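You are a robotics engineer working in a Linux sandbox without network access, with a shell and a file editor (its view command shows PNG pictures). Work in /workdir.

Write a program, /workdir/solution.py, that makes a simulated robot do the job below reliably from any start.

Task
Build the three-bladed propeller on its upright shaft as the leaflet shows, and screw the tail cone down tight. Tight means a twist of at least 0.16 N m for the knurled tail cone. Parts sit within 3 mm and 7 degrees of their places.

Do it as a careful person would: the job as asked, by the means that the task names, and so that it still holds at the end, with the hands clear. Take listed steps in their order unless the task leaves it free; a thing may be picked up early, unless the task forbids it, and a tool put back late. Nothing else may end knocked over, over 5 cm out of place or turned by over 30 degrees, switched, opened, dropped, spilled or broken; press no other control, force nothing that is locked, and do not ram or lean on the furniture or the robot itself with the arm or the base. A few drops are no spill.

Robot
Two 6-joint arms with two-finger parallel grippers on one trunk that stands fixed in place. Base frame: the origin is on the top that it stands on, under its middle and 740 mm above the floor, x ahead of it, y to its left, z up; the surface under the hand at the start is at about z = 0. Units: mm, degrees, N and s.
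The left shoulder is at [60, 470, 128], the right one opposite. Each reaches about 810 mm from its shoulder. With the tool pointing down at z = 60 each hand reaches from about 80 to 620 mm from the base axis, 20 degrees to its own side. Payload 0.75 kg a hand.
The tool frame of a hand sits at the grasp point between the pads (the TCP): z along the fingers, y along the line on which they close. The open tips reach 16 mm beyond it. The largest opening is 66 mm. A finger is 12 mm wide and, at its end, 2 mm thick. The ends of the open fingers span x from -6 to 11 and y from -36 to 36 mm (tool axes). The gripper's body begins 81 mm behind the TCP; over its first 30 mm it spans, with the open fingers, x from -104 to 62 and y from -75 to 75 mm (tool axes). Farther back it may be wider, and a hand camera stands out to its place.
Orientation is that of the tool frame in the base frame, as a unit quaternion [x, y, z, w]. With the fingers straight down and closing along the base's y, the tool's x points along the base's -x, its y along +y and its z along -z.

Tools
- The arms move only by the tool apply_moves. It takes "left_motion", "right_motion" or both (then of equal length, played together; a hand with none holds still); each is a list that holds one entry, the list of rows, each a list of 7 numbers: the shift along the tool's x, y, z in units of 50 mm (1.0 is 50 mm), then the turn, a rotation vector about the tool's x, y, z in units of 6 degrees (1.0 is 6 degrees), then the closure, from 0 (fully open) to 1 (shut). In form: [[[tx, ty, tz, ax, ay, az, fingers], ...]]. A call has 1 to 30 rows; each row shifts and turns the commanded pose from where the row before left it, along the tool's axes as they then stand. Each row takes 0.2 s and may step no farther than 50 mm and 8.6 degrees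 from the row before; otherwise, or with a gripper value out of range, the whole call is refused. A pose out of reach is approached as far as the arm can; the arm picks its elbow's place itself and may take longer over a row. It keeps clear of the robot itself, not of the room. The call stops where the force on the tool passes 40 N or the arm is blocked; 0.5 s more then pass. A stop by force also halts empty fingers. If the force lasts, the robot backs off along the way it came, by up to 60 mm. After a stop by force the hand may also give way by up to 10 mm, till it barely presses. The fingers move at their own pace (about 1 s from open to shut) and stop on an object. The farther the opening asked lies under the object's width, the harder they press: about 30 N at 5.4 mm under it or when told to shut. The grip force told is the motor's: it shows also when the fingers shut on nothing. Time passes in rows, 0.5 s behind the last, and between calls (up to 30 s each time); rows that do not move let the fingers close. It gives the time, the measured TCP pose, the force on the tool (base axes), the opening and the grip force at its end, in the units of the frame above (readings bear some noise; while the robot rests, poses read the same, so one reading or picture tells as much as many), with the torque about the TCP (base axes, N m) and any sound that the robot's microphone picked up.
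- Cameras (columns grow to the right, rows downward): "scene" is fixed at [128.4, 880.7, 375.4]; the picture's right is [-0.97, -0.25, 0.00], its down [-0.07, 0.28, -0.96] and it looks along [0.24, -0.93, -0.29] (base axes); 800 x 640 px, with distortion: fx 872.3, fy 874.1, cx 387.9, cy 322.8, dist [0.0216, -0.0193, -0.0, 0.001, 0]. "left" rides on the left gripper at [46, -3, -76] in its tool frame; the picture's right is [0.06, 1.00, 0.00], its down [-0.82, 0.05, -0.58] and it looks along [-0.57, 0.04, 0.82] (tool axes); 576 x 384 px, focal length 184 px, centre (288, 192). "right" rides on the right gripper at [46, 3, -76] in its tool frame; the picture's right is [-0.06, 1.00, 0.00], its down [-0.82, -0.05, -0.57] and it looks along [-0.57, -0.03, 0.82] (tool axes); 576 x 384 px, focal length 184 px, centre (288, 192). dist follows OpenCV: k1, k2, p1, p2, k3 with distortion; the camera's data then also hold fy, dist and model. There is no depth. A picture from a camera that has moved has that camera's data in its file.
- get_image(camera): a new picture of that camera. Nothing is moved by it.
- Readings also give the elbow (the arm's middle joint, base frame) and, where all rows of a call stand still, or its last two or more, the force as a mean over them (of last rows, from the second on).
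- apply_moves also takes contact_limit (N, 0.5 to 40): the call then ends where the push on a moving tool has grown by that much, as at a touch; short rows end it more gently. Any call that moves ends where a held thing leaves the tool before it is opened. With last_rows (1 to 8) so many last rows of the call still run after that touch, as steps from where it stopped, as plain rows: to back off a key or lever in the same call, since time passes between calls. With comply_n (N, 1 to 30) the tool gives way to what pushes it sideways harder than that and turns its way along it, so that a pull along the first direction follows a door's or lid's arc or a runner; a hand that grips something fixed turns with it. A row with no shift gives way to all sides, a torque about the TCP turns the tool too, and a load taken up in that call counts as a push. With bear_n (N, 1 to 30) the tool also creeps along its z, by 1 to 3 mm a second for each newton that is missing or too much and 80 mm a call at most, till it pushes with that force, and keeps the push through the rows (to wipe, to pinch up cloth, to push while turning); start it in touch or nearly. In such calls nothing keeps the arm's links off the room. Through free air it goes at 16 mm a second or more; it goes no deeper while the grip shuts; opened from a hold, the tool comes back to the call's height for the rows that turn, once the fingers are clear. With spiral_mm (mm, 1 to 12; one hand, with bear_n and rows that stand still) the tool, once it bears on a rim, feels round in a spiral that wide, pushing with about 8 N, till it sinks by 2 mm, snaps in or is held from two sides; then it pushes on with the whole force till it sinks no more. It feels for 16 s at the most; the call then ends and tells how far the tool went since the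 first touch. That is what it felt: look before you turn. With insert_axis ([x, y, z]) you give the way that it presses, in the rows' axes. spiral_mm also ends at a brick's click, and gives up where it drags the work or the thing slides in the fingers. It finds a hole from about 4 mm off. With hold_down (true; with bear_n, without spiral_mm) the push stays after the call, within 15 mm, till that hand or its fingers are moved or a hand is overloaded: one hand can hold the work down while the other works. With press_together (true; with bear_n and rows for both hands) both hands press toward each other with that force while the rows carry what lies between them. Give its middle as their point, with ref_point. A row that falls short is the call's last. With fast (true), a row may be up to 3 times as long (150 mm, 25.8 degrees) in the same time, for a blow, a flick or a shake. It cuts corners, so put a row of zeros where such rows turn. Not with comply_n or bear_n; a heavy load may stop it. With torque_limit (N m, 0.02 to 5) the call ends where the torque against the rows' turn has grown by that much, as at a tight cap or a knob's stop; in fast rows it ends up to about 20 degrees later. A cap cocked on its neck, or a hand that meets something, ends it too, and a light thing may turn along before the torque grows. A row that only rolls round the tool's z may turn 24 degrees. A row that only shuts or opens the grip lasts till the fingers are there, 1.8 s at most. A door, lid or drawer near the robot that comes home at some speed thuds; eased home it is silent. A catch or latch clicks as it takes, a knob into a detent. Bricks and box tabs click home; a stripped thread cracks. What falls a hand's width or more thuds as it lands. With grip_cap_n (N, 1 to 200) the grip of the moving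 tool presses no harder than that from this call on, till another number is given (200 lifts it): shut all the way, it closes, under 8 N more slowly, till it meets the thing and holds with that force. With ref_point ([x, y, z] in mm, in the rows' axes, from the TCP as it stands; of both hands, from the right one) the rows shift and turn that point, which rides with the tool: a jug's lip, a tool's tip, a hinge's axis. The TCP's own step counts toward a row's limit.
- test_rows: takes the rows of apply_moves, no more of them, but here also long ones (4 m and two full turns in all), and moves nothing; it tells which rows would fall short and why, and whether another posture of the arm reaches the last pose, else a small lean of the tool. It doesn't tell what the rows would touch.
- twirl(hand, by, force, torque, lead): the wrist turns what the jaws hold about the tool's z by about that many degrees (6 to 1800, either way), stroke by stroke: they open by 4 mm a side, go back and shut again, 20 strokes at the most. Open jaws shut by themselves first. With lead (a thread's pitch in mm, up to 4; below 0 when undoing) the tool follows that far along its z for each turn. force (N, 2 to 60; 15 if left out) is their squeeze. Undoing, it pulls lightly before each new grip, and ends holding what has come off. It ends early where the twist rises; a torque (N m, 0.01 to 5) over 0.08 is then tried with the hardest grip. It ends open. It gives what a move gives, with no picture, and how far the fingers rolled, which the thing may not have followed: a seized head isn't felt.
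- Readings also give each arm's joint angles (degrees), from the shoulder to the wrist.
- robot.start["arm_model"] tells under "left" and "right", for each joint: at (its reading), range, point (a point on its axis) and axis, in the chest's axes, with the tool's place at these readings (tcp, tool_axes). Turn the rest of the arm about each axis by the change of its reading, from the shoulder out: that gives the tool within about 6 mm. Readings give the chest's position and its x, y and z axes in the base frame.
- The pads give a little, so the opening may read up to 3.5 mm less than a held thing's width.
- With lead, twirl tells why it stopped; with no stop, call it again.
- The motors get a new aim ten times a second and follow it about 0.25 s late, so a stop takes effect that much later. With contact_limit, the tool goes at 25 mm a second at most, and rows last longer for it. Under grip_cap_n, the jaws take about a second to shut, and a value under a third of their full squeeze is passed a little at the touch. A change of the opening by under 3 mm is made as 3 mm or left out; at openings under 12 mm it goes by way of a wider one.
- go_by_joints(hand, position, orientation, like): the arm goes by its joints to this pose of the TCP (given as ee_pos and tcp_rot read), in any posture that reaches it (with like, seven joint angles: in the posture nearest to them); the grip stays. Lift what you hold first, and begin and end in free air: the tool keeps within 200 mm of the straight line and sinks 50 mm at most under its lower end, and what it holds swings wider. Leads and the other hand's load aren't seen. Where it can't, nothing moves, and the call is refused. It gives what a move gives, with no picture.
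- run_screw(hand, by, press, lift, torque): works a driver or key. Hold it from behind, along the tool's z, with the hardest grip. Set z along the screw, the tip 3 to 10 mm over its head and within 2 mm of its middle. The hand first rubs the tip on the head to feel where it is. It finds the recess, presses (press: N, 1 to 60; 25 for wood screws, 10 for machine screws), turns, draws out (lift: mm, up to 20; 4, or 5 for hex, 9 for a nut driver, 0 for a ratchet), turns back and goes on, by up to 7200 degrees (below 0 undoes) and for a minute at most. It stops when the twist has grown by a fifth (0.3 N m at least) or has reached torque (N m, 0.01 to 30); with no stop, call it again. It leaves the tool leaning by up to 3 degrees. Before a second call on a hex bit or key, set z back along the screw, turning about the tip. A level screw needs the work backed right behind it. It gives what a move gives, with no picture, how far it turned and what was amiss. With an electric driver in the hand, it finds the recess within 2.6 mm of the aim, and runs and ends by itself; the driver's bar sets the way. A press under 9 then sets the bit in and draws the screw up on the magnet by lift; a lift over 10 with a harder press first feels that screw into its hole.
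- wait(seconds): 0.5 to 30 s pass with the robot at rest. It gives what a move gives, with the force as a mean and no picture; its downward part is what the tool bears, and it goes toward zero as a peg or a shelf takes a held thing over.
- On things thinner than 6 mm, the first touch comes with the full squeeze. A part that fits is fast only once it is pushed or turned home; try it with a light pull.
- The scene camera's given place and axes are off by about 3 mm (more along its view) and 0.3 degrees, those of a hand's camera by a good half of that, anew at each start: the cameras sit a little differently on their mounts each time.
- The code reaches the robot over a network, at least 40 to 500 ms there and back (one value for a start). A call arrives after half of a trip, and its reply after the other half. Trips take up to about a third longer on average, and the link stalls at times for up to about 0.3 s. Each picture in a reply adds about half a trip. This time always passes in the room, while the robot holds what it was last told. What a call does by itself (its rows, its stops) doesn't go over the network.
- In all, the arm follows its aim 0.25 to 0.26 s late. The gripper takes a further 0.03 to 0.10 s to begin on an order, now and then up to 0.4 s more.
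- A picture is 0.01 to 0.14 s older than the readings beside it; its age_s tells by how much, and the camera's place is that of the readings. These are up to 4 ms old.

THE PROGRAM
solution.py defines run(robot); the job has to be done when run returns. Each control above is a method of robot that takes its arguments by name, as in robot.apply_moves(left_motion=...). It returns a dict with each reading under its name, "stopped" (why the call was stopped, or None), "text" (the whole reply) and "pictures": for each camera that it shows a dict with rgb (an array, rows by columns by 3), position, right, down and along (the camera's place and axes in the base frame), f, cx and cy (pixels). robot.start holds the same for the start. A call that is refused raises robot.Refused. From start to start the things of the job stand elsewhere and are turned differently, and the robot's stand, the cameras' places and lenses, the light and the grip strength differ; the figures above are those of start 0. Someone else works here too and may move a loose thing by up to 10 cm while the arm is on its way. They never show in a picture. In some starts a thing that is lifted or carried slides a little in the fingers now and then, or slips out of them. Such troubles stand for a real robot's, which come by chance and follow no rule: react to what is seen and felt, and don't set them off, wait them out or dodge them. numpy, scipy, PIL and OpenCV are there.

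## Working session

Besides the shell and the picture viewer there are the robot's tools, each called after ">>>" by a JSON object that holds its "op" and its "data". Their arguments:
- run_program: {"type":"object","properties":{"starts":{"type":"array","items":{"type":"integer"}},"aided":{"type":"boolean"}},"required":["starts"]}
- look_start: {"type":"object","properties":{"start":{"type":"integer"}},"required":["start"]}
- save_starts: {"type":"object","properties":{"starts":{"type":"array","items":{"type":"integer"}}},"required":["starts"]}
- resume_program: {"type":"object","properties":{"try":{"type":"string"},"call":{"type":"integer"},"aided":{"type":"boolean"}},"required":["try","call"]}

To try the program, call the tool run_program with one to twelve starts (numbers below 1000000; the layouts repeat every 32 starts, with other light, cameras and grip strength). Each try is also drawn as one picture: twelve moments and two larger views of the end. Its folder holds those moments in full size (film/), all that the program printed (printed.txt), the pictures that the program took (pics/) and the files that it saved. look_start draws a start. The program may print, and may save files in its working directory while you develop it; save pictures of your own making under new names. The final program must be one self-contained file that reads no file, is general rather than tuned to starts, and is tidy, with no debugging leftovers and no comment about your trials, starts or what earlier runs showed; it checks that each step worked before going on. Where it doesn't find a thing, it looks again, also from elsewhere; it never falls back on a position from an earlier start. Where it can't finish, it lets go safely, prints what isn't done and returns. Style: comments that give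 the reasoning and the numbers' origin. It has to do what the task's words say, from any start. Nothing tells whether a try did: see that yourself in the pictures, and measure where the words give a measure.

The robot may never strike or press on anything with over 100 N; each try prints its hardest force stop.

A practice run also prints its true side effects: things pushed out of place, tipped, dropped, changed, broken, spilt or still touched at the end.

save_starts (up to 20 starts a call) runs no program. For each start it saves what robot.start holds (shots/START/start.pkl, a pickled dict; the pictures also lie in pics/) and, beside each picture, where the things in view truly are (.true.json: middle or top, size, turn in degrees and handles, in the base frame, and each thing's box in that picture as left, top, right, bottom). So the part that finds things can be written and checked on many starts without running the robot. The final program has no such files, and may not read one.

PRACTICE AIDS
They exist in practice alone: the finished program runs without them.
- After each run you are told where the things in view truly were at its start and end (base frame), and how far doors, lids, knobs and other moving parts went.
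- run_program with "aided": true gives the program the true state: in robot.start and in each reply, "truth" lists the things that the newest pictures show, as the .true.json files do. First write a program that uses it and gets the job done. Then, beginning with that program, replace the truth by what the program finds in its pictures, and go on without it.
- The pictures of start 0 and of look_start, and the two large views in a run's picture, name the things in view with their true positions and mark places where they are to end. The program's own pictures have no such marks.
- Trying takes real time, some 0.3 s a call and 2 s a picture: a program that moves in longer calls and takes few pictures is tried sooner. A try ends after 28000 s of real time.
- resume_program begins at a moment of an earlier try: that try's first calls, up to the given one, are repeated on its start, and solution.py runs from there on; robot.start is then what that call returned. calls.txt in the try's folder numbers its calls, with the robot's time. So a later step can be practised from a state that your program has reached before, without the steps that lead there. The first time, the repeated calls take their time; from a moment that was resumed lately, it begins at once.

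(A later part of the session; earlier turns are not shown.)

```bash
cd /workdir && cat src/c_arm.py
```

```text
# ---------------------------------------------------------------------------- the arms

# Link lengths and limits follow robot.start['arm_model']. The six joints are waist,
# shoulder, elbow, forearm roll, wrist pitch and wrist roll.
SHOULDERS = {'left': (60, 470, 128), 'right': (60, -470, 128)}
UPPER_ARM, FOREARM, HAND = (59.54, 0, 300.03), 300, 199.75
JOINT_AXES = (2, 1, 1, 2, 1, 2)
LEVERS = ((0, 0, 0), UPPER_ARM, (0, 0, FOREARM), (0, 0, 0), (0, 0, 0), (0, 0, HAND))
DOWN = turn(1, 180)  # fingers down, closing along y
# Friction keeps a moving joint this far behind its aim. The shoulder, which bears the
# most, lags three times as much when it lifts (negative way) as when it lowers.
LAG_FORWARD = np.array([.1, .4, .3, .25, .2, .15])
LAG_BACKWARD = np.array([.1, 1.4, .3, .25, .2, .15])
WIDEST = 33  # half the largest opening
TIP, TIP_MIDDLE = 16, 3.5  # the fingertips' z, and the x of their middle


def links(side, joints):
    """The frame of each joint and, last, of the tool."""
    frames, T = [], shift(*SHOULDERS[side])
    for axis, angle, lever in zip(JOINT_AXES, np.moveaxis(joints, -1, 0), LEVERS):
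        frames.append(T @ turn(axis, angle))
        T = frames[-1] @ shift(*lever)
    return np.array([*frames, T])


def tool_pose(side, joints):
    return links(side, joints)[-1]


def joints_for(side, T):
    """Elbow-up joint angles for a tool pose; the elbow is straight if it is out of reach."""
    x, y, z = np.moveaxis(T[..., :3, 3] - HAND * T[..., :3, 2] - SHOULDERS[side], -1, 0)
    upper, kink = np.hypot(*UPPER_ARM[::2]), np.arctan2(*UPPER_ARM[::2])
    waist, radius = np.arctan2(y, x) / DEG, np.hypot(x, y)
    cosine = (radius ** 2 + z ** 2 - upper ** 2 - FOREARM ** 2) / (2 * upper * FOREARM)
    bend = np.arccos(np.clip(cosine, -1, 1))
    lean = np.arctan2(radius, z) - np.arctan2(FOREARM * np.sin(bend),
                                              upper + FOREARM * np.cos(bend))
    W = turn(1, -(lean + bend) / DEG) @ turn(2, -waist) @ T
    return np.stack([waist * DEG, lean - kink, bend + kink,
                     np.arctan2(W[..., 1, 2], W[..., 0, 2]),
                     np.arccos(np.clip(W[..., 2, 2], -1, 1)),
                     np.arctan2(W[..., 2, 1], -W[..., 2, 0])], -1) / DEG


def joint_motions(side, joints, point=(0, 0, 0)):
    """The step of a tool point for a degree of each joint (columns), and the torque
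    (N m) that the arm's weight puts on each joint, with guessed masses."""
    frames = links(side, joints)
    pivots = frames[:6, ..., :3, 3]
    axes = np.array([frames[i, ..., :3, axis] for i, axis in enumerate(JOINT_AXES)])
    levers = (frames[-1] @ (*point, 1))[..., :3] - pivots
    motions = np.concatenate([np.cross(axes, levers) * DEG, axes], -1)
    torques = np.zeros(pivots.shape[:-1])
    for newtons, centre, last in ((8, pivots[1:3].mean(0), 1), (9, pivots[2:4].mean(0), 2),
                                  (10, (frames[-1] @ (-15, 0, -120, 1))[..., :3], 5)):
        moments = np.cross(centre - pivots, (0, 0, -newtons / 1000))
        torques[:last + 1] += (moments * axes).sum(-1)[:last + 1]
    return np.moveaxis(motions, 0, -1), np.moveaxis(torques, 0, -1)


def finger_solids(half):
    """The tapering end and the broad base of the finger on the +y side."""
    return [np.vstack([box((-1.5, 8.45), (half, half + 1.6), (TIP,)),
                       box((-18, 18), (half + 4.6, half + 21.6), (-30,))]),
            np.vstack([box((-20, 20), (half + 3.5, half + 23), (-30,)),
                       box((-29, 32), (half + 4, half + 27), (-48, -62))])]


def both(solids):
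    return [solid * (1, side, 1) for solid in solids for side in (1, -1)]


# Rail, hand camera, the housing opposite it and the wrist, each 4 mm larger than life.
BODY = [box((-29, 29), (-79, 79), (-109, -77)), box((0, 68), (-22, 22), (-109, -68)),
        box((-126, 0), (-30, 30), (-154, -94)), box((-49, 49), (-49, 49), (-240, -109))]


class Drift:
    """Learns how far an arm's true pose lies from the one it reads.

    A Gaussian process over the joints: a shift of the base, an offset and a sag under
    weight in each joint, and a small smooth rest. The spreads are those met in pictures.
    """
    PARAMETERS = spread(6, 6, 1.5, 1, 1, 1, 2, 1, 2.5, .01, .15, .2, .5, .4, .3)
    REST = spread(.7, .7, .7, .2, .2, .2)
    PLAY = spread(.3, .3, .3, .1, .1, .1)
    SCALE = np.array([20, 20, 20, 25, 25, 70])

    def __init__(self, side):
        self.side = side
        self.joints, self.features = np.zeros((0, 6)), np.zeros((0, 15))
        self.errors, self.noise, self.inverse = np.zeros(0), np.zeros((0, 0)), np.zeros((0, 0))

    def _features(self, joints):
        motions, torques = joint_motions(self.side, joints)
        base = np.broadcast_to(np.eye(6, 3), motions.shape[:-1] + (3,))
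        return np.concatenate([base, motions, motions * torques[..., None, :]], -1)

    def _near(self, joints):
        return np.exp(-length((joints[..., None, :] - self.joints) / self.SCALE) ** 2 / 2)

    def _kernel(self, joints, features):
        return (features @ self.PARAMETERS @ self.features.T
                + np.kron(self._near(joints), self.REST))

    def error(self, joints):
        """The step from the read pose to the true one."""
        weights = self.inverse @ self.errors
        return (self._features(joints) @ (self.PARAMETERS @ self.features.T @ weights)
                + self._near(joints) @ weights.reshape(-1, 6) @ self.REST)

    def doubt(self, joints):
        """The covariance of that step."""
        features = self._features(joints)
        kernel = self._kernel(joints[None], features)
        return (features @ self.PARAMETERS @ features.T + self.REST + self.PLAY
                - kernel @ self.inverse @ kernel.T)

    def learn(self, joints, error, covariance):
        self.joints = np.vstack([self.joints, joints])
        self.features = np.vstack([self.features, self._features(joints)])
        self.errors = np.r_[self.errors, error]
        self.noise = np.pad(self.noise, (0, 6))
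        self.noise[-6:, -6:] = covariance + self.PLAY
        self.inverse = np.linalg.inv(self._kernel(self.joints, self.features) + self.noise)


class Arm:
    """One arm with its gripper and camera. Poses given to it are true ones."""

    def __init__(self, robot, side):
        self.robot, self.side = robot, side
        self.note(robot.start)
        self.aim = self.read  # rows count from the last commanded pose
        self.closure, self.load = 0., None
        self.given_mount = invert(self.read) @ camera_pose(robot.start['pictures'][side])
        self.mount, self.gain = self.given_mount, np.ones(3)
        self.drift = Drift(side)
        self.trim = np.zeros(6)
        self.play = np.zeros(6)  # what the last picture showed beyond the drift

    def note(self, reply):
        self.read = frame(Rotation.from_quat(reply[self.side + '_tcp_rot']).as_matrix(),
                          reply[self.side + '_ee_pos'])
        self.half = reply[self.side + '_grip_width'] / 2
        self.twist = self.read[:3, 2] @ reply[self.side + '_torque']

    @property
    def joints(self):
        return joints_for(self.side, self.read)

    @property
    def pose(self):
        return nudge(self.read, self.drift.error(self.joints) + self.play)

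    def joints_at(self, pose):
        """The joint readings at which the tool truly has this pose."""
        joints = joints_for(self.side, pose)
        for _ in range(2):
            joints = joints_for(self.side, nudge(pose, -self.drift.error(joints) - self.play))
        return joints

    def call(self, control, **arguments):
        """Runs a control of the robot; returns why it stopped, if it did."""
        reply = getattr(self.robot, control)(**arguments)
        self.note(reply)
        if reply['stopped'] or control != 'apply_moves':
            self.aim = self.read
        return reply['stopped']

    def send(self, aims, **limits):
        """Plays the aims as rows of at most 50 mm and 8.6 degrees, 30 to a call."""
        rows = []
        for aim in aims:
            start, step = self.aim, gap(self.aim, aim)
            count = int(max(length(step[:3]) / 48, length(step[3:]) / 8.4)) + 1
            for i in range(1, count + 1):
                row = invert(self.aim) @ nudge(start, step * i / count)
                self.aim = nudge(start, step * i / count)
                rows.append([float(v) for v in
                             (*row[:3, 3] / 50, *rotvec(row[:3, :3]) / 6, self.closure)])
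        for first in range(0, len(rows), 30):
            motion = {self.side + '_motion': [rows[first:first + 30]]}
            stopped = self.call('apply_moves', **motion, **limits)
            if stopped:
                raise Trouble(stopped.split(';')[0])

    def drive(self, path, dwell=2, free=True):
        """Follows joint angles, aiming ahead by the lag; at rest it aims at the end,
        toward which the joints go on creeping. free says that nothing holds the hand back."""
        path = np.array(path)
        way = np.clip(np.diff(np.vstack([self.joints, path]), axis=0) / .2, -1, 1)
        ahead = path + way * np.where(way > 0, LAG_FORWARD, LAG_BACKWARD)
        self.send(tool_pose(self.side, [*ahead, *[ahead[-1]] * dwell, path[-1]] + self.trim))
        if free:  # the hand's weight pulls each joint a little off its aim
            self.trim = np.clip(self.trim + .5 * (path[-1] - self.joints), -1, 1)

    def line(self, goal, pace=8, free=True):
        """Goes straight to a pose, at pace mm a row."""
        start = self.pose
        step = gap(start, goal)
        count = int(max(length(step[:3]) / pace, length(step[3:]) / 5)) + 1
        shares = np.arange(1, count + 1)[:, None] / count
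        self.drive(self.joints_at(nudge(np.array([start] * count), shares * step)), free=free)

    def settle(self, goal, point=(0, 0, TIP), across=.6, height=1.5, rounds=8):
        """Works a tool point onto its place. The big joints slip in steps of 2 mm or so,
        so the light wrist, which turns a third of a degree for a mm, takes up the rest."""
        tolerance = np.array([across, across, height, 1.5, 1.5, .8])
        for _ in range(rounds):
            miss = gap(self.pose, goal, point) / tolerance
            if max(length(miss[:2]), abs(miss[2]), length(miss[3:5]), abs(miss[5])) < 1:
                return True
            motions = joint_motions(self.side, self.joints, point)[0] / tolerance[:, None]
            effort = np.diag([2, 1.5, 1.5, .2, .2, .1])
            change = np.linalg.solve(motions.T @ motions + effort ** 2, motions.T @ miss)
            self.drive([self.joints + change], dwell=3)
        return False

    def sink(self, degrees):
        """Aims the shoulder alone this much lower. The shaft's top is about level with
        the shoulder, so that goes straight down, and no other joint slips meanwhile."""
        aim = joints_for(self.side, self.aim)
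        self.send(tool_pose(self.side, aim + np.outer((.5, 1, 1), (0, degrees, 0, 0, 0, 0))))

    def roll(self, to, pace=8, **limits):
        """Turns the last joint alone to this angle, at pace degrees a row."""
        by = to - joints_for(self.side, self.aim)[5]
        turns = np.linspace(0, by, int(abs(by) / pace) + 2)[1:]
        self.send(self.aim @ turn(2, turns), **limits)

    def ease(self):
        """Takes the strain off, so that the hand doesn't spring away when it lets go."""
        self.send([tool_pose(self.side, self.joints + self.trim)])

    def grip(self, half):
        """Sets half the opening; 0 shuts with the full squeeze."""
        closure = float(np.clip(1 - half / WIDEST, 0, 1))
        if closure != self.closure:
            self.closure = closure
            self.send([self.aim] * 3)

    def picture(self):
        """A new picture; it also tells where the joints have crept to meanwhile."""
        picture = self.robot.get_image(camera=self.side)['pictures'][self.side]
        self.read = camera_pose(picture) @ invert(self.given_mount)
        return picture

    def calibrate(self, pictures):
        """Finds the camera's true place, which is up to 2 mm off, from the open fingers,
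        and a first colour balance from their nearly neutral black."""
        corners = np.concatenate([p['rgb'][335:380, columns].reshape(-1, 3) for p in pictures
                                  for columns in (slice(10, 60), slice(-60, -10))])
        black = np.median(corners, 0) + 1.
        self.gain = black[1] / black * np.exp([.02, 0, -.08])
        fingers = Shape(both(finger_solids(self.half)[:1]), step=1,
                        keep=lambda p: p[:, 2] > -24)
        targets = [Target(View(p, self.given_mount, self.gain), fingers, np.eye(4),
                          ('black', 'not black')) for p in pictures]
        about = self.given_mount[:3, 3]
        step, _, _ = fit(targets, about, spread(2, 2, 2, .11, .11, .11),
                         (5, 4, 2.5, 1.5, 1, .7, .7))
        self.mount = invert(nudge(np.eye(4), step, about)) @ self.given_mount

    def view(self, picture):
        """The picture at the pose that the drift predicts, with the fingers masked."""
        read = camera_pose(picture) @ invert(self.given_mount)
        joints = joints_for(self.side, read)
        tool = nudge(read, self.drift.error(joints))
        view = View(picture, tool @ self.mount, self.gain)
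        view.read, view.joints = read, joints
        view.cover(both(finger_solids(self.half)), tool)
        return view

    def locate(self, view, landmarks):
        """Corrects the view's pose by the landmarks in it, and learns from that."""
        covariance = self.drift.doubt(view.joints)
        tool = nudge(view.read, self.drift.error(view.joints))
        view.pose = tool @ self.mount
        doubt = np.sqrt(np.trace(covariance[:3, :3])) + 3 * np.sqrt(np.trace(covariance[3:, 3:]))
        blurs = [b for b in (12, 9, 6, 4) if b < doubt] + [2.5, 1.5, 1, .7]
        step = np.zeros(6)
        if len(blurs) > 4:  # only the big two-coloured outlines are safe from far off
            step = fit(landmarks[:2], tool[:3, 3], covariance, blurs[:-2])[0]
        prior = covariance + spread(.4, .4, .4, .1, .1, .1)
        rough = nudge(np.eye(4), step, tool[:3, 3])
        moved = [Target(view, t.shape, rough @ t.pose, t.sides,
                        [(shape, rough @ pose) for shape, pose in t.blockers])
                 for t in landmarks]
        step, share, information = fit(moved, tool[:3, 3], prior, blurs[-4:])
        self.play = np.zeros(6)
        if share < .4:
            return False
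        true = invert(nudge(rough, step, tool[:3, 3])) @ tool
        view.pose = true @ self.mount
        noise = np.linalg.inv(information + spread(*[1 / 30] * 3, *[1 / 10] * 3))
        self.drift.learn(view.joints, gap(view.read, true), noise)
        self.play = gap(view.read, true) - self.drift.error(view.joints)
        return True
```

```bash
cd /workdir && cat src/d_bench.py src/d_plan.py
```

```text
# ---------------------------------------------------------------------- the work place

class Part:
    def __init__(self, kind, pose, score=0.):
        self.kind, self.pose, self.score = kind, pose, score
        self.fitted = False  # on the shaft
        self.in_hand = None  # its pose in the tool's axes while it is held
        self.mishaps = []  # the arm, grip and extra cost of each try that failed

    @property
    def shape(self):
        return SHAPES[self.kind]

    @property
    def middle(self):
        return carry(self.pose, self.shape.middle)


def rim(xs, ys, heights):
    corners = box(xs, ys, (0,))[[0, 1, 3, 2]]
    line = np.vstack([np.linspace(a, b, int(length(b - a) / 4))
                      for a, b in zip(corners, np.roll(corners, 1, 0))])
    return np.vstack([line + (0, 0, z) for z in heights])


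BOARD_EDGE = rim(BOARD_X, BOARD_Y, (BOARD_TOP,))
FIXTURE_POINTS = np.vstack([rim(*[(-BLOCK_HALF, BLOCK_HALF)] * 2, (BLOCK_TOP, 25)),
                            STEELWORK.skin(), STANDS.skin(3)])
# The foot of the trunk and the pedestals of the arms, as the scene camera shows them.
ROBOT_POINTS = np.vstack([
    lathe([(60, 10), (60, 30), (60, 50), (50, 70), (45, 90), (40, 110), (30, 140)], 40),
    *(lathe([(105, 10), (105, 25), (70, 45), (70, 70), (70, 100), (70, 130), (70, 170)],
            40, at[:2]) for at in SHOULDERS.values())])
HAND_PLANES = np.array([np.resize(planes_of(solid), (12, 4))
                        for solid in (*finger_solids(0), *BODY)])
SILL = 592  # the window sill on the right reaches to this far from the board's middle


class Bench:
    """What is known of the table: the board, the leaflet and the parts."""

    def __init__(self):
        # Until they are seen: where they would be most in the way.
        self.board = shift(300, 80)
        self.leaflet = np.array([0, 460.])  # its foot is at x = slope * y + offset
        self.parts = []

    def ground(self, points, inset=0, stands=False):
        """The height of what is fixed under each point."""
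        x, y = np.moveaxis(points[..., :2] - self.board[:2, 3], -1, 0)
        tops = [(BOARD_TOP, np.maximum(abs(x - np.mean(BOARD_X)) - np.ptp(BOARD_X) / 2,
                                       abs(y) - BOARD_Y[1])),
                (BLOCK_TOP, np.maximum(abs(x), abs(y)) - BLOCK_HALF)]
        if stands:
            tops += [(24, np.maximum(abs(x - px) - 11, abs(y - py) - 9)) for px, py in PEGS]
            tops += [(18, np.hypot(x - RING[0], y - RING[1]) - 18),
                     (20, np.hypot(x - WASHER_POST[0], y - WASHER_POST[1]) - 8)]
        return np.max([top * (outside < -inset) for top, outside in tops], 0)

    def before_leaflet(self, points):
        """The distance of each point in front of the leaflet's face."""
        x, y, z = np.moveaxis(points, -1, 0)
        return (np.polyval(self.leaflet, y) + z * LEAFLET_RUN / LEAFLET_TOP - x) * .89

    def let_down(self, kind, pose):
        """The pose lowered or raised till the part touches what is under it."""
        points = carry(pose, SKINS[kind][::3])
        return shift(z=(self.ground(points, 1.5, True) - points[:, 2]).max()) @ pose

    def obstacles(self, but=(), rims=True):
        """Points on everything that stands up from the flat tops."""
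        return np.vstack([carry(self.board, FIXTURE_POINTS), ROBOT_POINTS,
                          *[carry(self.board, BOARD_EDGE)] * rims,
                          *(carry(p.pose, SKINS[p.kind]) for p in self.parts
                            if p not in but and p.in_hand is None)])

    def headroom(self, poses, half):
        """The hand's clearance from the flat tops and the leaflet. A fingertip that
        grazes a top does no harm on an arm this soft, so that counts 3 mm more."""
        corners = carry(poses, np.vstack([*both(finger_solids(half)), *BODY]))
        return np.minimum(corners[..., 2] - self.ground(corners) + 3,
                          self.before_leaflet(corners) - 2).min(-1)

    @staticmethod
    def elbowroom(pose, half, points):
        """The hand's clearance from these points, up to 30 mm."""
        local = carry(invert(pose), points)
        local[:, 1] = abs(local[:, 1])
        local = local[(local[:, 2] < 46) & (local[:, 1] < 110) & (abs(local[:, 0] + 30) < 130)]
        planes = HAND_PLANES.copy()
        planes[:2, :, 3] -= planes[:2, :, 1] * half
        return (planes[..., :3] @ local.T + planes[..., 3:]).max(1).min(initial=30)

    def strain(self, side, joints):
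        """A cost that grows toward the ends of the joints' ranges; infinite beyond them."""
        waist, shoulder, elbow, twist, pitch, roll = np.moveaxis(joints, -1, 0)
        # A nearly straight elbow loses its hold on the reach, a straight wrist on the roll.
        cost = (ramp(elbow, 45, 24) ** 2 * 6 + ramp(pitch, 108, 122) ** 2 * 4
                + ramp(pitch, 35, 15) ** 2 * 4 + ramp(abs(roll), 150, 169) ** 2 * 4
                + (twist / 70) ** 2)
        valid = ((24 < elbow) & (elbow < 165) & (15 < pitch) & (pitch < 122)
                 & (abs(roll) < 169) & (abs(twist) < 110) & (shoulder < 65))
        if side == 'right':  # leaning back swings the upper arm's top out toward the sill
            lean = UPPER_ARM[2] * np.sin(shoulder * DEG) - 25
            corner = SHOULDERS[side][1] + lean * np.sin(waist * DEG) - 40 * np.cos(waist * DEG)
            valid &= corner > self.board[1, 3] - SILL
        return np.where(valid, cost, np.inf)

    def landmarks(self, view):
        """The fixed shapes to be sought in a view; the two plainest come first."""
        block = [(BLOCK, self.board)]
        return [Target(view, BOARD, self.board, ('wood', 'green'), block),
                Target(view, BLOCK, self.board, ('blue', 'not blue'), [(STEELWORK, self.board)]),
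                Target(view, STEELWORK, self.board, ('not blue', 'blue')),
                Target(view, STANDS, self.board, None, block),
                Target(view, BOARD_RIM, self.board, None, block)]

    def find_board(self, views):
        """Places the board by the block, the one blue square of its size on the table."""
        grid = np.stack(np.mgrid[60:560:4, -400:400:4, BLOCK_TOP:BLOCK_TOP + 1], -1)[:, :, 0]
        blue = cv2.blur(mosaic(views, 'blue', grid), (28, 28))
        if blue.max() < .5:
            raise Trouble('the blue block is not in view')
        self.board = shift(*grid[blue > blue.max() - .02].mean(0)[:2])

    def find_leaflet(self, views):
        """Fits a line to the foot of the leaflet, where white paper begins."""
        x, y = self.board[:2, 3]
        grid = np.stack(np.mgrid[x + 155:x + 300:2, y - 280:y + 340:10, 0:1], -1)[:, :, 0]
        paper = cv2.blur(mosaic(views, 'steel', grid), (1, 7)) > .5
        foot = grid[paper.argmax(0), np.arange(paper.shape[1])][paper.sum(0) > 12]
        if len(foot) > 10:
            slopes = np.tan(np.arange(-12, 12.1, .5) * DEG)
            offsets = foot[:, 0] - np.outer(slopes, foot[:, 1])
            middles = np.median(offsets, 1)
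            best = np.minimum(abs(offsets - middles[:, None]), 5).sum(1).argmin()
            self.leaflet = np.array([slopes[best], middles[best] - 1])

    def cover_leaflet(self, view):
        """Masks the leaflet, whose drawings have the parts' colours."""
        pixels = np.stack(np.meshgrid(*map(np.arange, view.free.shape[::-1])), -1)
        view.free &= self.before_leaflet(view.on_level(pixels, 0)) > 0


def mosaic(views, colour, grid):
    """A colour's share at each point of a level grid, as a mean over the views."""
    total, weight = 0, 1e-6
    for view in views:
        pixels, depth = view.project(grid), view.depth(grid)
        share = sample(view.free, pixels) * (depth > 50) * (300 / length(grid - view.eye)) ** 4
        total, weight = total + share * sample(view.colour(colour), pixels), weight + share
    return np.float32(total / weight)


# ---------------------------------------------------------------------------- planning

class Grips:
    """The ways to hold one kind of part, as tool poses in its axes.

    The fingertips reach one of the depths beyond the point at height z on the part's
    axis; the shallower ones hold less well. tilt leans the hand about the closing line,
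    slant across it; then the pads hold the part askew. half is half the width held.
    """

    def __init__(self, half, z, depths, spins, tilts, symmetries, slants=(0,), axis=TIP_MIDDLE):
        ways = list(itertools.product(depths, spins, tilts, slants))
        self.half, self.point, self.symmetries = half, (0, 0, z), symmetries
        self.poses = np.array([shift(z=z) @ turn(2, spin) @ turn(1, tilt) @ turn(0, slant) @ DOWN
                               @ shift(-TIP_MIDDLE if tilt else -axis, 0, depth - TIP)
                               for depth, spin, tilt, slant in ways])
        self.costs = np.array([(slant / 9) ** 2 + .8 * (depths[0] - depth)
                               for depth, _, _, slant in ways])


ROUND, THIRDS = turn(2, np.arange(0, 360, 10)), turn(2, (0, 120, 240))
GRIPS = {
    'bearing': Grips(10.9, 18, (7, 3), (0,), range(-110, 111, 10), ROUND),
    'washer': Grips(16, 2, (6.5, 4, 1.5), (0,), range(-40, 41, 10), ROUND),
    'dowelled half': Grips(26, 7, (4.5,), range(0, 120, 10), range(-30, 31, 10), THIRDS),
    # Deeper fingers would land on the hub beside the root.
    'vane': Grips(8, 3, (4.5,), (0, 180), range(-30, 31, 10), turn(0, (0, 180)), (-14, 0, 14)),
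    # The fingers have to come down between the blades.
    'toothed half': Grips(26, 10, (6,), (2, 62), range(-30, 31, 10), THIRDS),
    # The cone is screwed on about the tool's z, so its axis has to lie there.
    'cone': Grips(16, 8.5, (6, 2.5), (0,), range(-110, 111, 10), ROUND, axis=.5),
}
# How parts rest on a flat top when they don't stand.
LYING = {'vane': turn(1, 9) @ turn(0, -16), 'bearing': turn(1, 103), 'cone': turn(1, 106)}
SPARE = 6.5  # the gap between an open finger and the part
BACK_OFF = 45  # the hand pauses this far before a part, which its camera then sees well
DETOUR = 5  # the cost of setting a part down and taking it anew


def tightness(room):
    """The cost of having only this much room (mm) around the hand."""
    return np.where(room > 1, 6 * ramp(room, 8, 1) ** 2, np.inf)


def rate(bench, arm, part, places, grips=None, rise=0, extras=0):
    """For each grip, the least cost of holding the part at one of the places, and that
    place. rise is how far the part has to come down to it; without, it is picked there."""
    ways = GRIPS[part.kind]
    grips = ways.poses if grips is None else grips
    poses = places[None] @ grips[:, None]
    half = min(ways.half + SPARE, WIDEST)
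    lean = angle_between(poses[..., :3, 2], -UP)
    costs = np.where(lean < 62, (lean / 33) ** 2 + extras, np.inf)
    some = poses[np.isfinite(costs)]
    joints = arm.joints_at(some)
    away = arm.joints_at(shift(z=rise) @ some if rise else some @ shift(z=-BACK_OFF))
    strain = np.maximum(bench.strain(arm.side, joints), bench.strain(arm.side, away))
    strain[abs(joints - away).max(-1) > 40] = np.inf  # the wrist would flip on the way
    costs[np.isfinite(costs)] += strain + tightness(bench.headroom(some, half))
    points = bench.obstacles(but=[part, *(p for p in bench.parts if p.fitted and rise > 0)])
    points = points[length(points - places[0, :3, 3]) < 260]
    best, chosen = np.full(len(grips), np.inf), np.zeros(len(grips), int)
    for i, row in enumerate(costs):
        for j in np.argsort(row):
            if row[j] >= best[i]:
                break
            cost = row[j] + tightness(bench.elbowroom(poses[i, j], half, points))
            if cost < best[i]:
                best[i], chosen[i] = cost, j
    return best, places[chosen]


def rate_seats(bench, arm, part, seats, grips=None):
    ways = GRIPS[part.kind]
    places = np.concatenate([seat @ ways.symmetries for seat in seats])
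    rise = SHAFT_TOP + 12 - seats[0][2, 3]
    costs, places = rate(bench, arm, part, places, grips, rise)
    if part.kind == 'cone':
        grips = ways.poses if grips is None else grips
        costs[angle_between(grips[:, :3, 2], -UP) > 9] = np.inf
    return costs, places


def rate_rest(bench, arm, part, rest, grips=None):
    """Rates setting the part down at a resting pose. Let go within 25 degrees of
    upright, the cone and the bearing right themselves: they topple only beyond 48."""
    symmetries = GRIPS[part.kind].symmetries
    leans = (0,)
    if part.kind in ('cone', 'bearing') and rest[2, 2] > .99:
        leans = (0, -8, 8, -16, 16, -24, 24)
    places = np.concatenate([shift(z=16 * abs(np.sin(lean * DEG))) @ rest @ symmetries
                             @ turn(1, lean) for lean in leans])
    extras = np.repeat((np.array(leans) / 14) ** 2, len(symmetries))
    return rate(bench, arm, part, places, grips, 40, extras)


def resting_places(bench, part):
    """Poses in which the part can be left: at two free spots that both arms reach, and
    at one that is handy for each arm."""
    grid = np.stack(np.mgrid[110:480:10, -300:301:10, 0:1], -1).reshape(-1, 3).astype(float)
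    radius = 50 if part.kind == 'vane' else 32
    under = bench.ground(grid[:, None] + lathe([(radius, 0)], 12))
    room = np.minimum(KDTree(bench.obstacles([part], rims=False)[:, :2]).query(grid[:, :2])[0],
                      bench.before_leaflet(grid) - 60) - radius
    room[(np.ptp(under, axis=1) > 0) | (under[:, 0] > BOARD_TOP) | (room < 4)
         | (abs(grid[:, 1] - bench.board[1, 3]) > BOARD_Y[1])] = -np.inf
    reaches = [length((grid - at)[:, :2]) for at in SHOULDERS.values()]
    shared = np.maximum(np.max(reaches, 0) - 520, 0)
    attitudes = [np.eye(4)] * (part.kind != 'vane')
    if 'half' in part.kind:
        attitudes = turn(2, (0, 30, 60, 90))
    elif part.kind in LYING:
        attitudes += [turn(2, heading) @ LYING[part.kind] for heading in range(0, 360, 30)]
    poses = []
    for stretch in (shared, shared, *(abs(reach - 430) for reach in reaches)):
        worth = np.minimum(room, 35) - stretch / 3
        if np.isfinite(worth.max()):
            spot = grid[worth.argmax()]
            room[length(grid - spot) < 60] = -np.inf
            poses += [bench.let_down(part.kind, shift(*spot - carry(A, part.shape.middle)) @ A)
                      for A in attitudes]
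    return poses


class Plan:
    """An arm takes a part, lying at pose, with a grip."""

    def __init__(self, cost, arm, part, pose, grip):
        self.cost, self.arm, self.part, self.pose, self.grip = cost, arm, part, pose, grip


class Planner:
    """Finds the cheapest way of a part to a seat. Where no one grip does it all, the part
    is handed to the other arm, turned or stood up by way of one or two rests."""

    def __init__(self, bench, arms, part, seats):
        self.bench, self.arms, self.part, self.seats = bench, arms, part, seats
        self.ways = GRIPS[part.kind]
        self.seating = np.array([rate_seats(bench, arm, part, seats)[0] for arm in arms])

    def picking(self, pose):
        """Per arm and grip: the cost of picking the part up, and its pose as gripped."""
        costs, poses = zip(*(rate(self.bench, arm, self.part, pose @ self.ways.symmetries)
                             for arm in self.arms))
        return np.array(costs) + self.ways.costs, poses

    def detours(self):
        """The rests, the cost from each on, and per rest, arm and grip the cost by way of it."""
        rests = resting_places(self.bench, self.part)
        if not rests:
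            raise Trouble(f'there is no room to set the {self.part.kind} down')
        picks = np.array([self.picking(rest)[0] for rest in rests])
        puts = DETOUR + np.array([[rate_rest(self.bench, arm, self.part, rest)[0]
                                   for arm in self.arms] for rest in rests])
        onward = (picks + self.seating).min((1, 2))
        onward = np.minimum(onward, (picks + (puts + onward[:, None, None]).min(0)).min((1, 2)))
        return rests, onward, puts + onward[:, None, None]

    def pick(self, arms):
        """The best way for one of these arms to take the part from where it lies."""
        first, poses = self.picking(self.part.pose)
        first[[arm not in arms for arm in self.arms]] = np.inf
        for arm, grip, cost in self.part.mishaps:  # a grip like one that failed costs more
            first[self.arms.index(arm)] += cost * np.exp(
                -(angle_between(self.ways.poses[:, :3, 2], grip[:3, 2]) / 15) ** 2)
        totals = first + self.seating
        if totals.min() > DETOUR + 2 and np.isfinite(first.min()):
            totals = np.minimum(totals, first + self.detours[2].min(0))
        which, grip = np.unravel_index(totals.argmin(), totals.shape)
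        return Plan(totals.min(), self.arms[which], self.part, poses[which][grip],
                    self.ways.poses[grip])

    def rest(self, arm, needs_rest=False):
        """Where the arm should leave the part that it holds; None if it can seat it."""
        grip = invert(self.part.in_hand)[None]
        seating = rate_seats(self.bench, arm, self.part, self.seats, grip)[0][0]
        if seating < DETOUR + 4 and not needs_rest:
            return None
        rests, onward, _ = self.detours
        costs = DETOUR + np.minimum(onward, 100) + [
            rate_rest(self.bench, arm, self.part, rest, grip)[0][0] for rest in rests]
        if seating <= costs.min() + 3 and np.isfinite(seating) and not needs_rest:
            return None
        if not np.isfinite(costs.min()):
            raise Trouble(f'no way to set the {self.part.kind} down')
        return rests[costs.argmin()]
```

```bash
cd /workdir && cat src/e_job.py src/f_work.py
```

```text
# ----------------------------------------------------------------------------- the job

# Tool places (x, distance from the middle line, pitch) from which the camera covers the
# table in three strips; it sees little more than 30 degrees fore and aft.
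SURVEY = ((420, 270, -10), (420, 80, -10), (330, 70, 0), (250, 60, 20), (290, 220, 28),
          (360, 270, 5))
SURVEY_HEIGHT = 200
PARKED = (444, 402, 230)
SEAT_HEIGHTS = {'bearing': 38, 'washer': 66, 'dowelled half': 70, 'vane': 84.8,
                'toothed half': 82, 'cone': 102}
MOUTHS = {'vane': -6.8, 'toothed half': 10}  # where a bore begins, if not at the origin
DOWEL_TOP = 89.4
STOCK = {'bearing': 1, 'washer': 1, 'dowelled half': 1, 'vane': 3, 'toothed half': 1,
         'cone': 1}


class Job:
    def __init__(self, robot):
        self.robot = robot
        self.bench = Bench()
        self.arms = [Arm(robot, side) for side in SHOULDERS]

    # -- moving about

    def travel(self, arm, joints):
        """Goes to these joint angles by the lowest arc that keeps clear of everything."""
        points = self.bench.obstacles()
        start, load, best = arm.joints, arm.load, None
        if load is not None:
            load_planes = planes_of(carry(load.in_hand, box(*zip(load.shape.hull.min(0),
                                                                 load.shape.hull.max(0)))))
        for lift, fold in ((0, 0), (4, 0), (8, 0), (12, 3), (18, 6), (24, 12), (32, 20)):
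            t = np.linspace(0, 1, 21)[:, None]
            arc = np.minimum(1, 5 * np.minimum(t, 1 - t)) * (0, -lift, fold, 0, 0, 0)
            path = start + t * (joints - start) + arc
            poses = nudge(tool_pose(arm.side, path), arm.drift.error(path))
            room = np.minimum(self.bench.headroom(poses, arm.half),
                              [self.bench.elbowroom(T, arm.half, points) for T in poses])
            if load is not None:
                corners = carry(poses @ load.in_hand, load.shape.hull)
                room = np.minimum.reduce([
                    room, (corners[..., 2] - self.bench.ground(corners)).min(1),
                    self.bench.before_leaflet(corners).min(1),
                    [(carry(invert(T), points) @ load_planes[:, :3].T
                      + load_planes[:, 3]).max(1).min() for T in poses]])
            # The arm sags and lags by over a centimetre on its way, less near the ends.
            away = np.minimum(*(length(poses[:, :3, 3] - poses[end, :3, 3]) for end in (0, -1)))
            spare = (room - np.minimum(20, min(room[0], room[-1], 10) - 1 + away / 4)).min()
            if best is None or spare > best[0]:
                best = spare, path, poses
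            if spare >= 0:
                break
        _, path, poses = best
        steps = np.array([gap(a, b) for a, b in zip(poses, poses[1:])])
        rows = np.r_[0, np.maximum(length(steps[:, :3]) / 30, length(steps[:, 3:]) / 7).cumsum()]
        at = np.linspace(0, rows[-1], int(rows[-1]) + 2)[1:]
        arm.play = np.zeros(6)
        arm.drive(np.array([np.interp(at, rows, q) for q in path.T]).T)

    def go(self, arm, pose):
        self.travel(arm, arm.joints_at(pose))

    def park(self, arm):
        x, y, z = PARKED
        place = shift(x, y * np.sign(SHOULDERS[arm.side][1]), z)
        if length(arm.read[:3, 3] - place[:3, 3]) > 30:
            self.travel(arm, joints_for(arm.side, place @ DOWN))

    # -- seeing

    def sweep(self, arm):
        """Pictures of the arm's half of the table."""
        pictures = []
        for x, y, pitch in SURVEY:
            place = shift(x, y * np.sign(SHOULDERS[arm.side][1]), SURVEY_HEIGHT)
            self.travel(arm, joints_for(arm.side, place @ DOWN @ turn(1, pitch)))
            pictures.append(arm.picture())
        self.park(arm)
        return pictures

    def first_survey(self):
        """Calibrates both cameras and finds the board, the leaflet and the parts."""
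        for arm in self.arms:
            arm.grip(WIDEST)
            self.park(arm)
        pictures = {arm: self.sweep(arm) for arm in self.arms}
        for arm in self.arms:
            arm.calibrate(pictures[arm])
        self.bench.find_board([arm.view(p) for arm in self.arms for p in pictures[arm]])
        views = []
        for arm in self.arms:
            self.balance(arm, pictures[arm])
            own = [arm.view(p) for p in pictures[arm]]
            # The views nearest the block go first, while the drift is still unknown.
            for view in sorted(own, key=lambda v: length(v.eye - self.bench.board[:3, 3])):
                arm.locate(view, self.bench.landmarks(view))
            views += own
        self.bench.find_leaflet(views)
        self.take_stock(views)

    def balance(self, arm, pictures):
        """Sets the camera's colour balance by the board's wood."""
        grid = np.stack(np.mgrid[-80:130:6, -250:250:6, BOARD_TOP:BOARD_TOP + 1], -1)
        points = carry(self.bench.board, grid.reshape(-1, 3))
        wood = []
        for view in map(arm.view, pictures):
            pixels = sample(view.raw, view.project(points))[view.shows(points)]
            wood.append(pixels[pixels.max(1) < 250] + 1.)
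        wood = np.concatenate(wood)
        arm.gain = np.exp((.17, 0, -.3) - np.median(np.log(wood / wood[:, 1:2]), 0))

    def spots(self, views, colour):
        """Places where several square centimetres have a part's colour, largest first."""
        found = []
        for view in views:
            mask = np.uint8(view.colour(colour) > .5) & view.free
            if colour == 'brass':  # sheen would cut a blade in two
                mask = cv2.morphologyEx(mask, cv2.MORPH_CLOSE, np.ones((9, 9), np.uint8))
            mask = cv2.morphologyEx(mask, cv2.MORPH_OPEN, np.ones((4, 4), np.uint8))
            _, _, stats, centres = cv2.connectedComponentsWithStats(mask)
            for pixels, centre in zip(stats[1:, cv2.CC_STAT_AREA], centres[1:]):
                spot = view.on_level(centre, self.bench.ground(view.on_level(centre, 20)) + 12)
                area = pixels * (view.depth(spot) / view.focal) ** 2
                on_block = abs(spot - self.bench.board[:3, 3])[:2].max() < 35
                if (100 < area < 6000 and length(spot - view.eye) < 420 and not on_block
                        and spot[0] > 50 and self.bench.before_leaflet(spot) > 0):
                    found.append((area, spot))
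        spots = []
        for _, spot in sorted(found, key=lambda f: -f[0]):
            if all(length(spot - other) > 25 for other in spots):
                spots.append(spot)
        return spots

    def take_stock(self, views):
        """Tells the loose parts apart and shares the places out among them."""
        for view in views:
            self.bench.cover_leaflet(view)
        guesses = []
        for colour in ('brass', 'red', 'steel'):
            for spot in self.spots(views, colour)[:10]:
                around = spot + box((-25, 0, 25), (-25, 0, 25), (0,))
                near = sorted((v for v in views if v.shows(around).sum() > 3),
                              key=lambda v: length(spot - v.eye) / v.shows(around).mean() ** 2)
                for kind in STOCK:
                    if near and COLOURS[kind] == colour:
                        score, pose = recognise(near[:3], kind, spot, self.bench.let_down)
                        guesses.append(Part(kind, pose, score))
        parts = self.bench.parts
        for guess in sorted(guesses, key=lambda g: -g.score):
            if (sum(p.kind == guess.kind for p in parts) < STOCK[guess.kind]
                    and all(length(p.middle - guess.middle) > 30 for p in parts)):
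                parts.append(guess)
        return guesses

    def look(self, arm):
        """A picture that also corrects the hand's pose."""
        view = arm.view(arm.picture())
        free, tool = view.free, view.pose @ invert(arm.mount)
        for part in self.bench.parts:
            if part.in_hand is None or part is arm.load:
                view.cover(part.shape.solids,
                           part.pose if part.in_hand is None else tool @ part.in_hand, 3)
        view.located = arm.locate(view, self.bench.landmarks(view))
        view.free = free
        self.bench.cover_leaflet(view)
        return view

    def look_around(self, arm, pose, count=1):
        """Views from the pose and from count places beside it. Those tell depth, and the
        lower ones look in at 40 degrees, from where the hub's teeth show."""
        offsets = ((75, 0, 5), (0, 100, -5), (0, -100, -5), (0, 70, -40), (0, -70, -40))
        asides = np.array([pose @ shift(*offset) for offset in offsets])
        points = self.bench.obstacles()
        room = np.minimum(self.bench.headroom(asides, arm.half),
                          [self.bench.elbowroom(T, arm.half, points) for T in asides])
        costs = (self.bench.strain(arm.side, arm.joints_at(asides)) + tightness(room - 12)
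                 + (0, 0, 0, 5, 5))
        views = []
        for place in [asides[i] for i in costs.argsort()[:count] if costs[i] < np.inf] + [pose]:
            self.go(arm, place)
            views.insert(0, self.look(arm))
        return views

    def sight(self, part, views):
        """Measures anew how a loose part lies."""
        kind = part.kind
        pose, share = refine(views, kind, part.pose, spread(2, 2, 2, 6, 6, 6))
        score, pose = max([(merit(views, kind, pose, share, self.bench.let_down), pose),
                           recognise(views, kind, part.middle, self.bench.let_down)],
                          key=lambda result: result[0])
        if score < CONVINCING[kind]:
            raise Trouble(f'the {kind} is not where it was')
        if kind == 'cone' and angle_between(pose[:3, 2], UP) < 10:
            # From above it barely shows, so it helps to know that it stands flat.
            pose, _ = refine(views, kind, self.bench.let_down(kind, shift(*pose[:3, 3])),
                             spread(2, 2, .3, .3, .3, .1))
        part.pose, part.score = pose, score

    def gauge(self, arm, view):
        """Measures how the held part sits in the fingers, where it may slide and pivot."""
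        part, pose = arm.load, view.pose
        to_tool = arm.mount @ invert(pose)
        blockers = [(STEELWORK, to_tool @ self.bench.board)]
        view.pose = arm.mount
        part.in_hand, part.score = find_in_hand(view, part.kind, part.in_hand,
                                                GRIPS[part.kind].point, blockers)
        view.pose = pose
        if arm.half < GRIPS[part.kind].half - 3:
            raise Trouble(f'the {part.kind} is not in the fingers')

    # -- taking and leaving parts

    def seats(self, kind):
        """The poses in which the next part of this kind may go on the shaft."""
        fitted = [p for p in self.bench.parts if p.fitted]
        heading = next((np.arctan2(*p.pose[1::-1, 0]) / DEG for p in fitted
                        if p.kind == 'dowelled half'), -90)
        seat = self.bench.board @ shift(z=SEAT_HEIGHTS[kind]) @ turn(2, heading)
        if kind != 'vane':
            return [seat]
        return [s for s in seat @ THIRDS @ shift(DOWEL_CIRCLE)
                if all(length((s - p.pose)[:3, 3]) > 10 for p in fitted if p.kind == kind)]

    def pick(self, planner, plan):
        """Takes a loose part, in the way that is best after a closer look."""
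        arm, part, kind = plan.arm, plan.part, plan.part.kind
        for other in self.arms:
            if other is not arm:
                self.park(other)
        arm.grip(WIDEST)
        views = self.look_around(arm, plan.pose @ plan.grip @ shift(z=-BACK_OFF),
                                 3 if kind in ('toothed half', 'cone') else 1)
        self.sight(part, views)
        plan = planner.pick([arm])
        if not np.isfinite(plan.cost):
            raise Trouble(f'no way to take the {kind}')
        part.pose = plan.pose
        arm.grip(GRIPS[kind].half + SPARE)
        self.go(arm, part.pose @ plan.grip @ shift(z=-24))
        for close in (False, True, True):
            views.insert(0, self.look(arm))
            part.pose, _ = refine(views, kind, part.pose, spread(1, 1, .5, 1, 1, 2), (2, 1.3, 1, .7))
            pose, share = refine(views[:1], kind, part.pose, spread(.5, .5, .5, 1, 1, 1), (1.5, 1, .7))
            if merit(views[:1], kind, pose, share, self.bench.let_down) < CONVINCING[kind] - .1:
                raise Trouble(f'the {kind} has moved')
            goal = part.pose @ plan.grip
            miss = invert(goal) @ arm.pose @ (0, 0, TIP, 1) - (0, 0, TIP, 1)
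            if (abs(miss[:3]) < (1.3, 2, 1.3)).all():
                break
            if not close:
                arm.line(goal @ shift(z=-1.5), 5)
            arm.settle(goal, across=1, height=1, rounds=5)
        held = invert(arm.pose) @ part.pose
        arm.grip(0)
        if abs(arm.half - GRIPS[kind].half) > 2.5:
            raise Trouble(f'the fingers missed the {kind}')
        part.in_hand, part.score, arm.load = shift(y=-carry(held, GRIPS[kind].point)[1]) @ held, 1, part
        arm.line(shift(z=30) @ arm.pose, 6)
        self.gauge(arm, self.look(arm))
        return plan

    def let_go(self, arm, spare=SPARE):
        part = arm.load
        arm.ease()
        part.pose = arm.pose @ part.in_hand
        arm.grip(GRIPS[part.kind].half + spare)
        part.in_hand = arm.load = None

    def set_down(self, arm, rest):
        """Lowers the held part till it touches, and leaves it there."""
        part = arm.load
        for rise in (35, 0):
            costs, places = rate_rest(self.bench, arm, part, rest, invert(part.in_hand)[None])
            if not np.isfinite(costs[0]):
                raise Trouble(f'no way to set the {part.kind} down')
            goal = self.bench.let_down(part.kind, places[0]) @ invert(part.in_hand)
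            if rise:
                self.go(arm, shift(z=rise) @ goal)
                self.gauge(arm, self.look(arm))
        arm.line(shift(z=4) @ goal, 6)
        arm.line(shift(z=-2) @ goal, 2, free=False)
        self.let_go(arm)
        arm.grip(WIDEST)
        arm.line(arm.pose @ shift(z=-BACK_OFF))
        part.pose = shift(*(part.middle - carry(rest, part.shape.middle)) * (1, 1, 0)) @ rest

    # -- assembling

    def choose_seat(self, arm):
        part = arm.load
        costs, places = rate_seats(self.bench, arm, part, self.seats(part.kind),
                                   invert(part.in_hand)[None])
        if not np.isfinite(costs[0]):
            raise Trouble(f'the {part.kind} sits too much askew in the fingers')
        return places[0]

    def line_up(self, arm, seat, height):
        """Holds the part this high over its seat."""
        part = arm.load
        mouth = (0, 0, MOUTHS.get(part.kind, 0))
        for _ in range(4):
            settled = arm.settle(shift(z=height) @ seat @ invert(part.in_hand),
                                 carry(part.in_hand, mouth), height=2)
            self.gauge(arm, self.look(arm))
            miss = gap(arm.pose @ part.in_hand, seat, mouth)
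            if length(miss[:2]) < .8 and length(miss[3:5]) < 2.5:
                return

    def above(self, arm, seat):
        """How high the held part's bore is over where it belongs."""
        mouth = (0, 0, MOUTHS.get(arm.load.kind, 0))
        return gap(seat, arm.pose @ arm.load.in_hand, mouth)[2]

    def start_on(self, arm):
        """Gets the held part's bore over the end of the shaft or dowel; returns its seat."""
        part = arm.load
        seat = self.choose_seat(arm)
        entry = (DOWEL_TOP if part.kind == 'vane' else SHAFT_TOP) - seat[2, 3] - MOUTHS.get(part.kind, 0)
        self.go(arm, shift(z=SHAFT_TOP + 20 - seat[2, 3]) @ seat @ invert(part.in_hand))
        self.gauge(arm, self.look(arm))
        for attempt in range(4):
            seat = self.choose_seat(arm)
            arm.line(shift(z=entry + 8) @ seat @ invert(part.in_hand), 5)
            self.line_up(arm, seat, entry + 5.5)
            for _ in range(5):
                arm.sink(.5)
                if self.above(arm, seat) < entry - 4:
                    return seat
            arm.ease()
            arm.line(shift(z=10) @ arm.pose, 4)
        raise Trouble(f'the {part.kind} does not go on')

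    def mount(self, arm):
        part = arm.load
        seat = self.start_on(arm)
        if part.kind == 'toothed half':
            arm.line(shift(z=13) @ seat @ invert(part.in_hand), 3, free=False)
            self.above(arm, seat)
        arm.line(shift(z=-3) @ seat @ invert(part.in_hand), 3, free=False)
        self.above(arm, seat)
        self.gauge(arm, self.look(arm))
        self.let_go(arm, 3.5 if part.kind == 'toothed half' else SPARE)
        arm.line(shift(z=SHAFT_TOP + 25 - arm.pose[2, 3]) @ arm.pose, 6)
        arm.grip(WIDEST)
        part.fitted, part.pose = True, seat
        self.check_stack(arm)

    def check_stack(self, arm):
        views = self.look_around(arm, arm.pose)
        stack = [p for p in self.bench.parts if p.fitted]
        for part in stack:
            others = [(p.shape, p.pose) for p in stack if p is not part]
            pose, part.score = refine(views, part.kind, part.pose, spread(.5, .5, 2, 2, 2, 5), blockers=others)
            part.pose = pose
        return views

    def advance(self, kind):
        planners = [Planner(self.bench, self.arms, part, self.seats(kind))
                    for part in self.bench.parts if part.kind == kind and not part.fitted]
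        plan, planner = min(((p.pick(self.arms), p) for p in planners), key=lambda p: p[0].cost)
        if not np.isfinite(plan.cost):
            raise Trouble(f'no way to take the {kind}')
        self.pick(planner, plan)
        rest = planner.rest(plan.arm)
        if rest is None:
            self.mount(plan.arm)
        else:
            self.set_down(plan.arm, rest)
```

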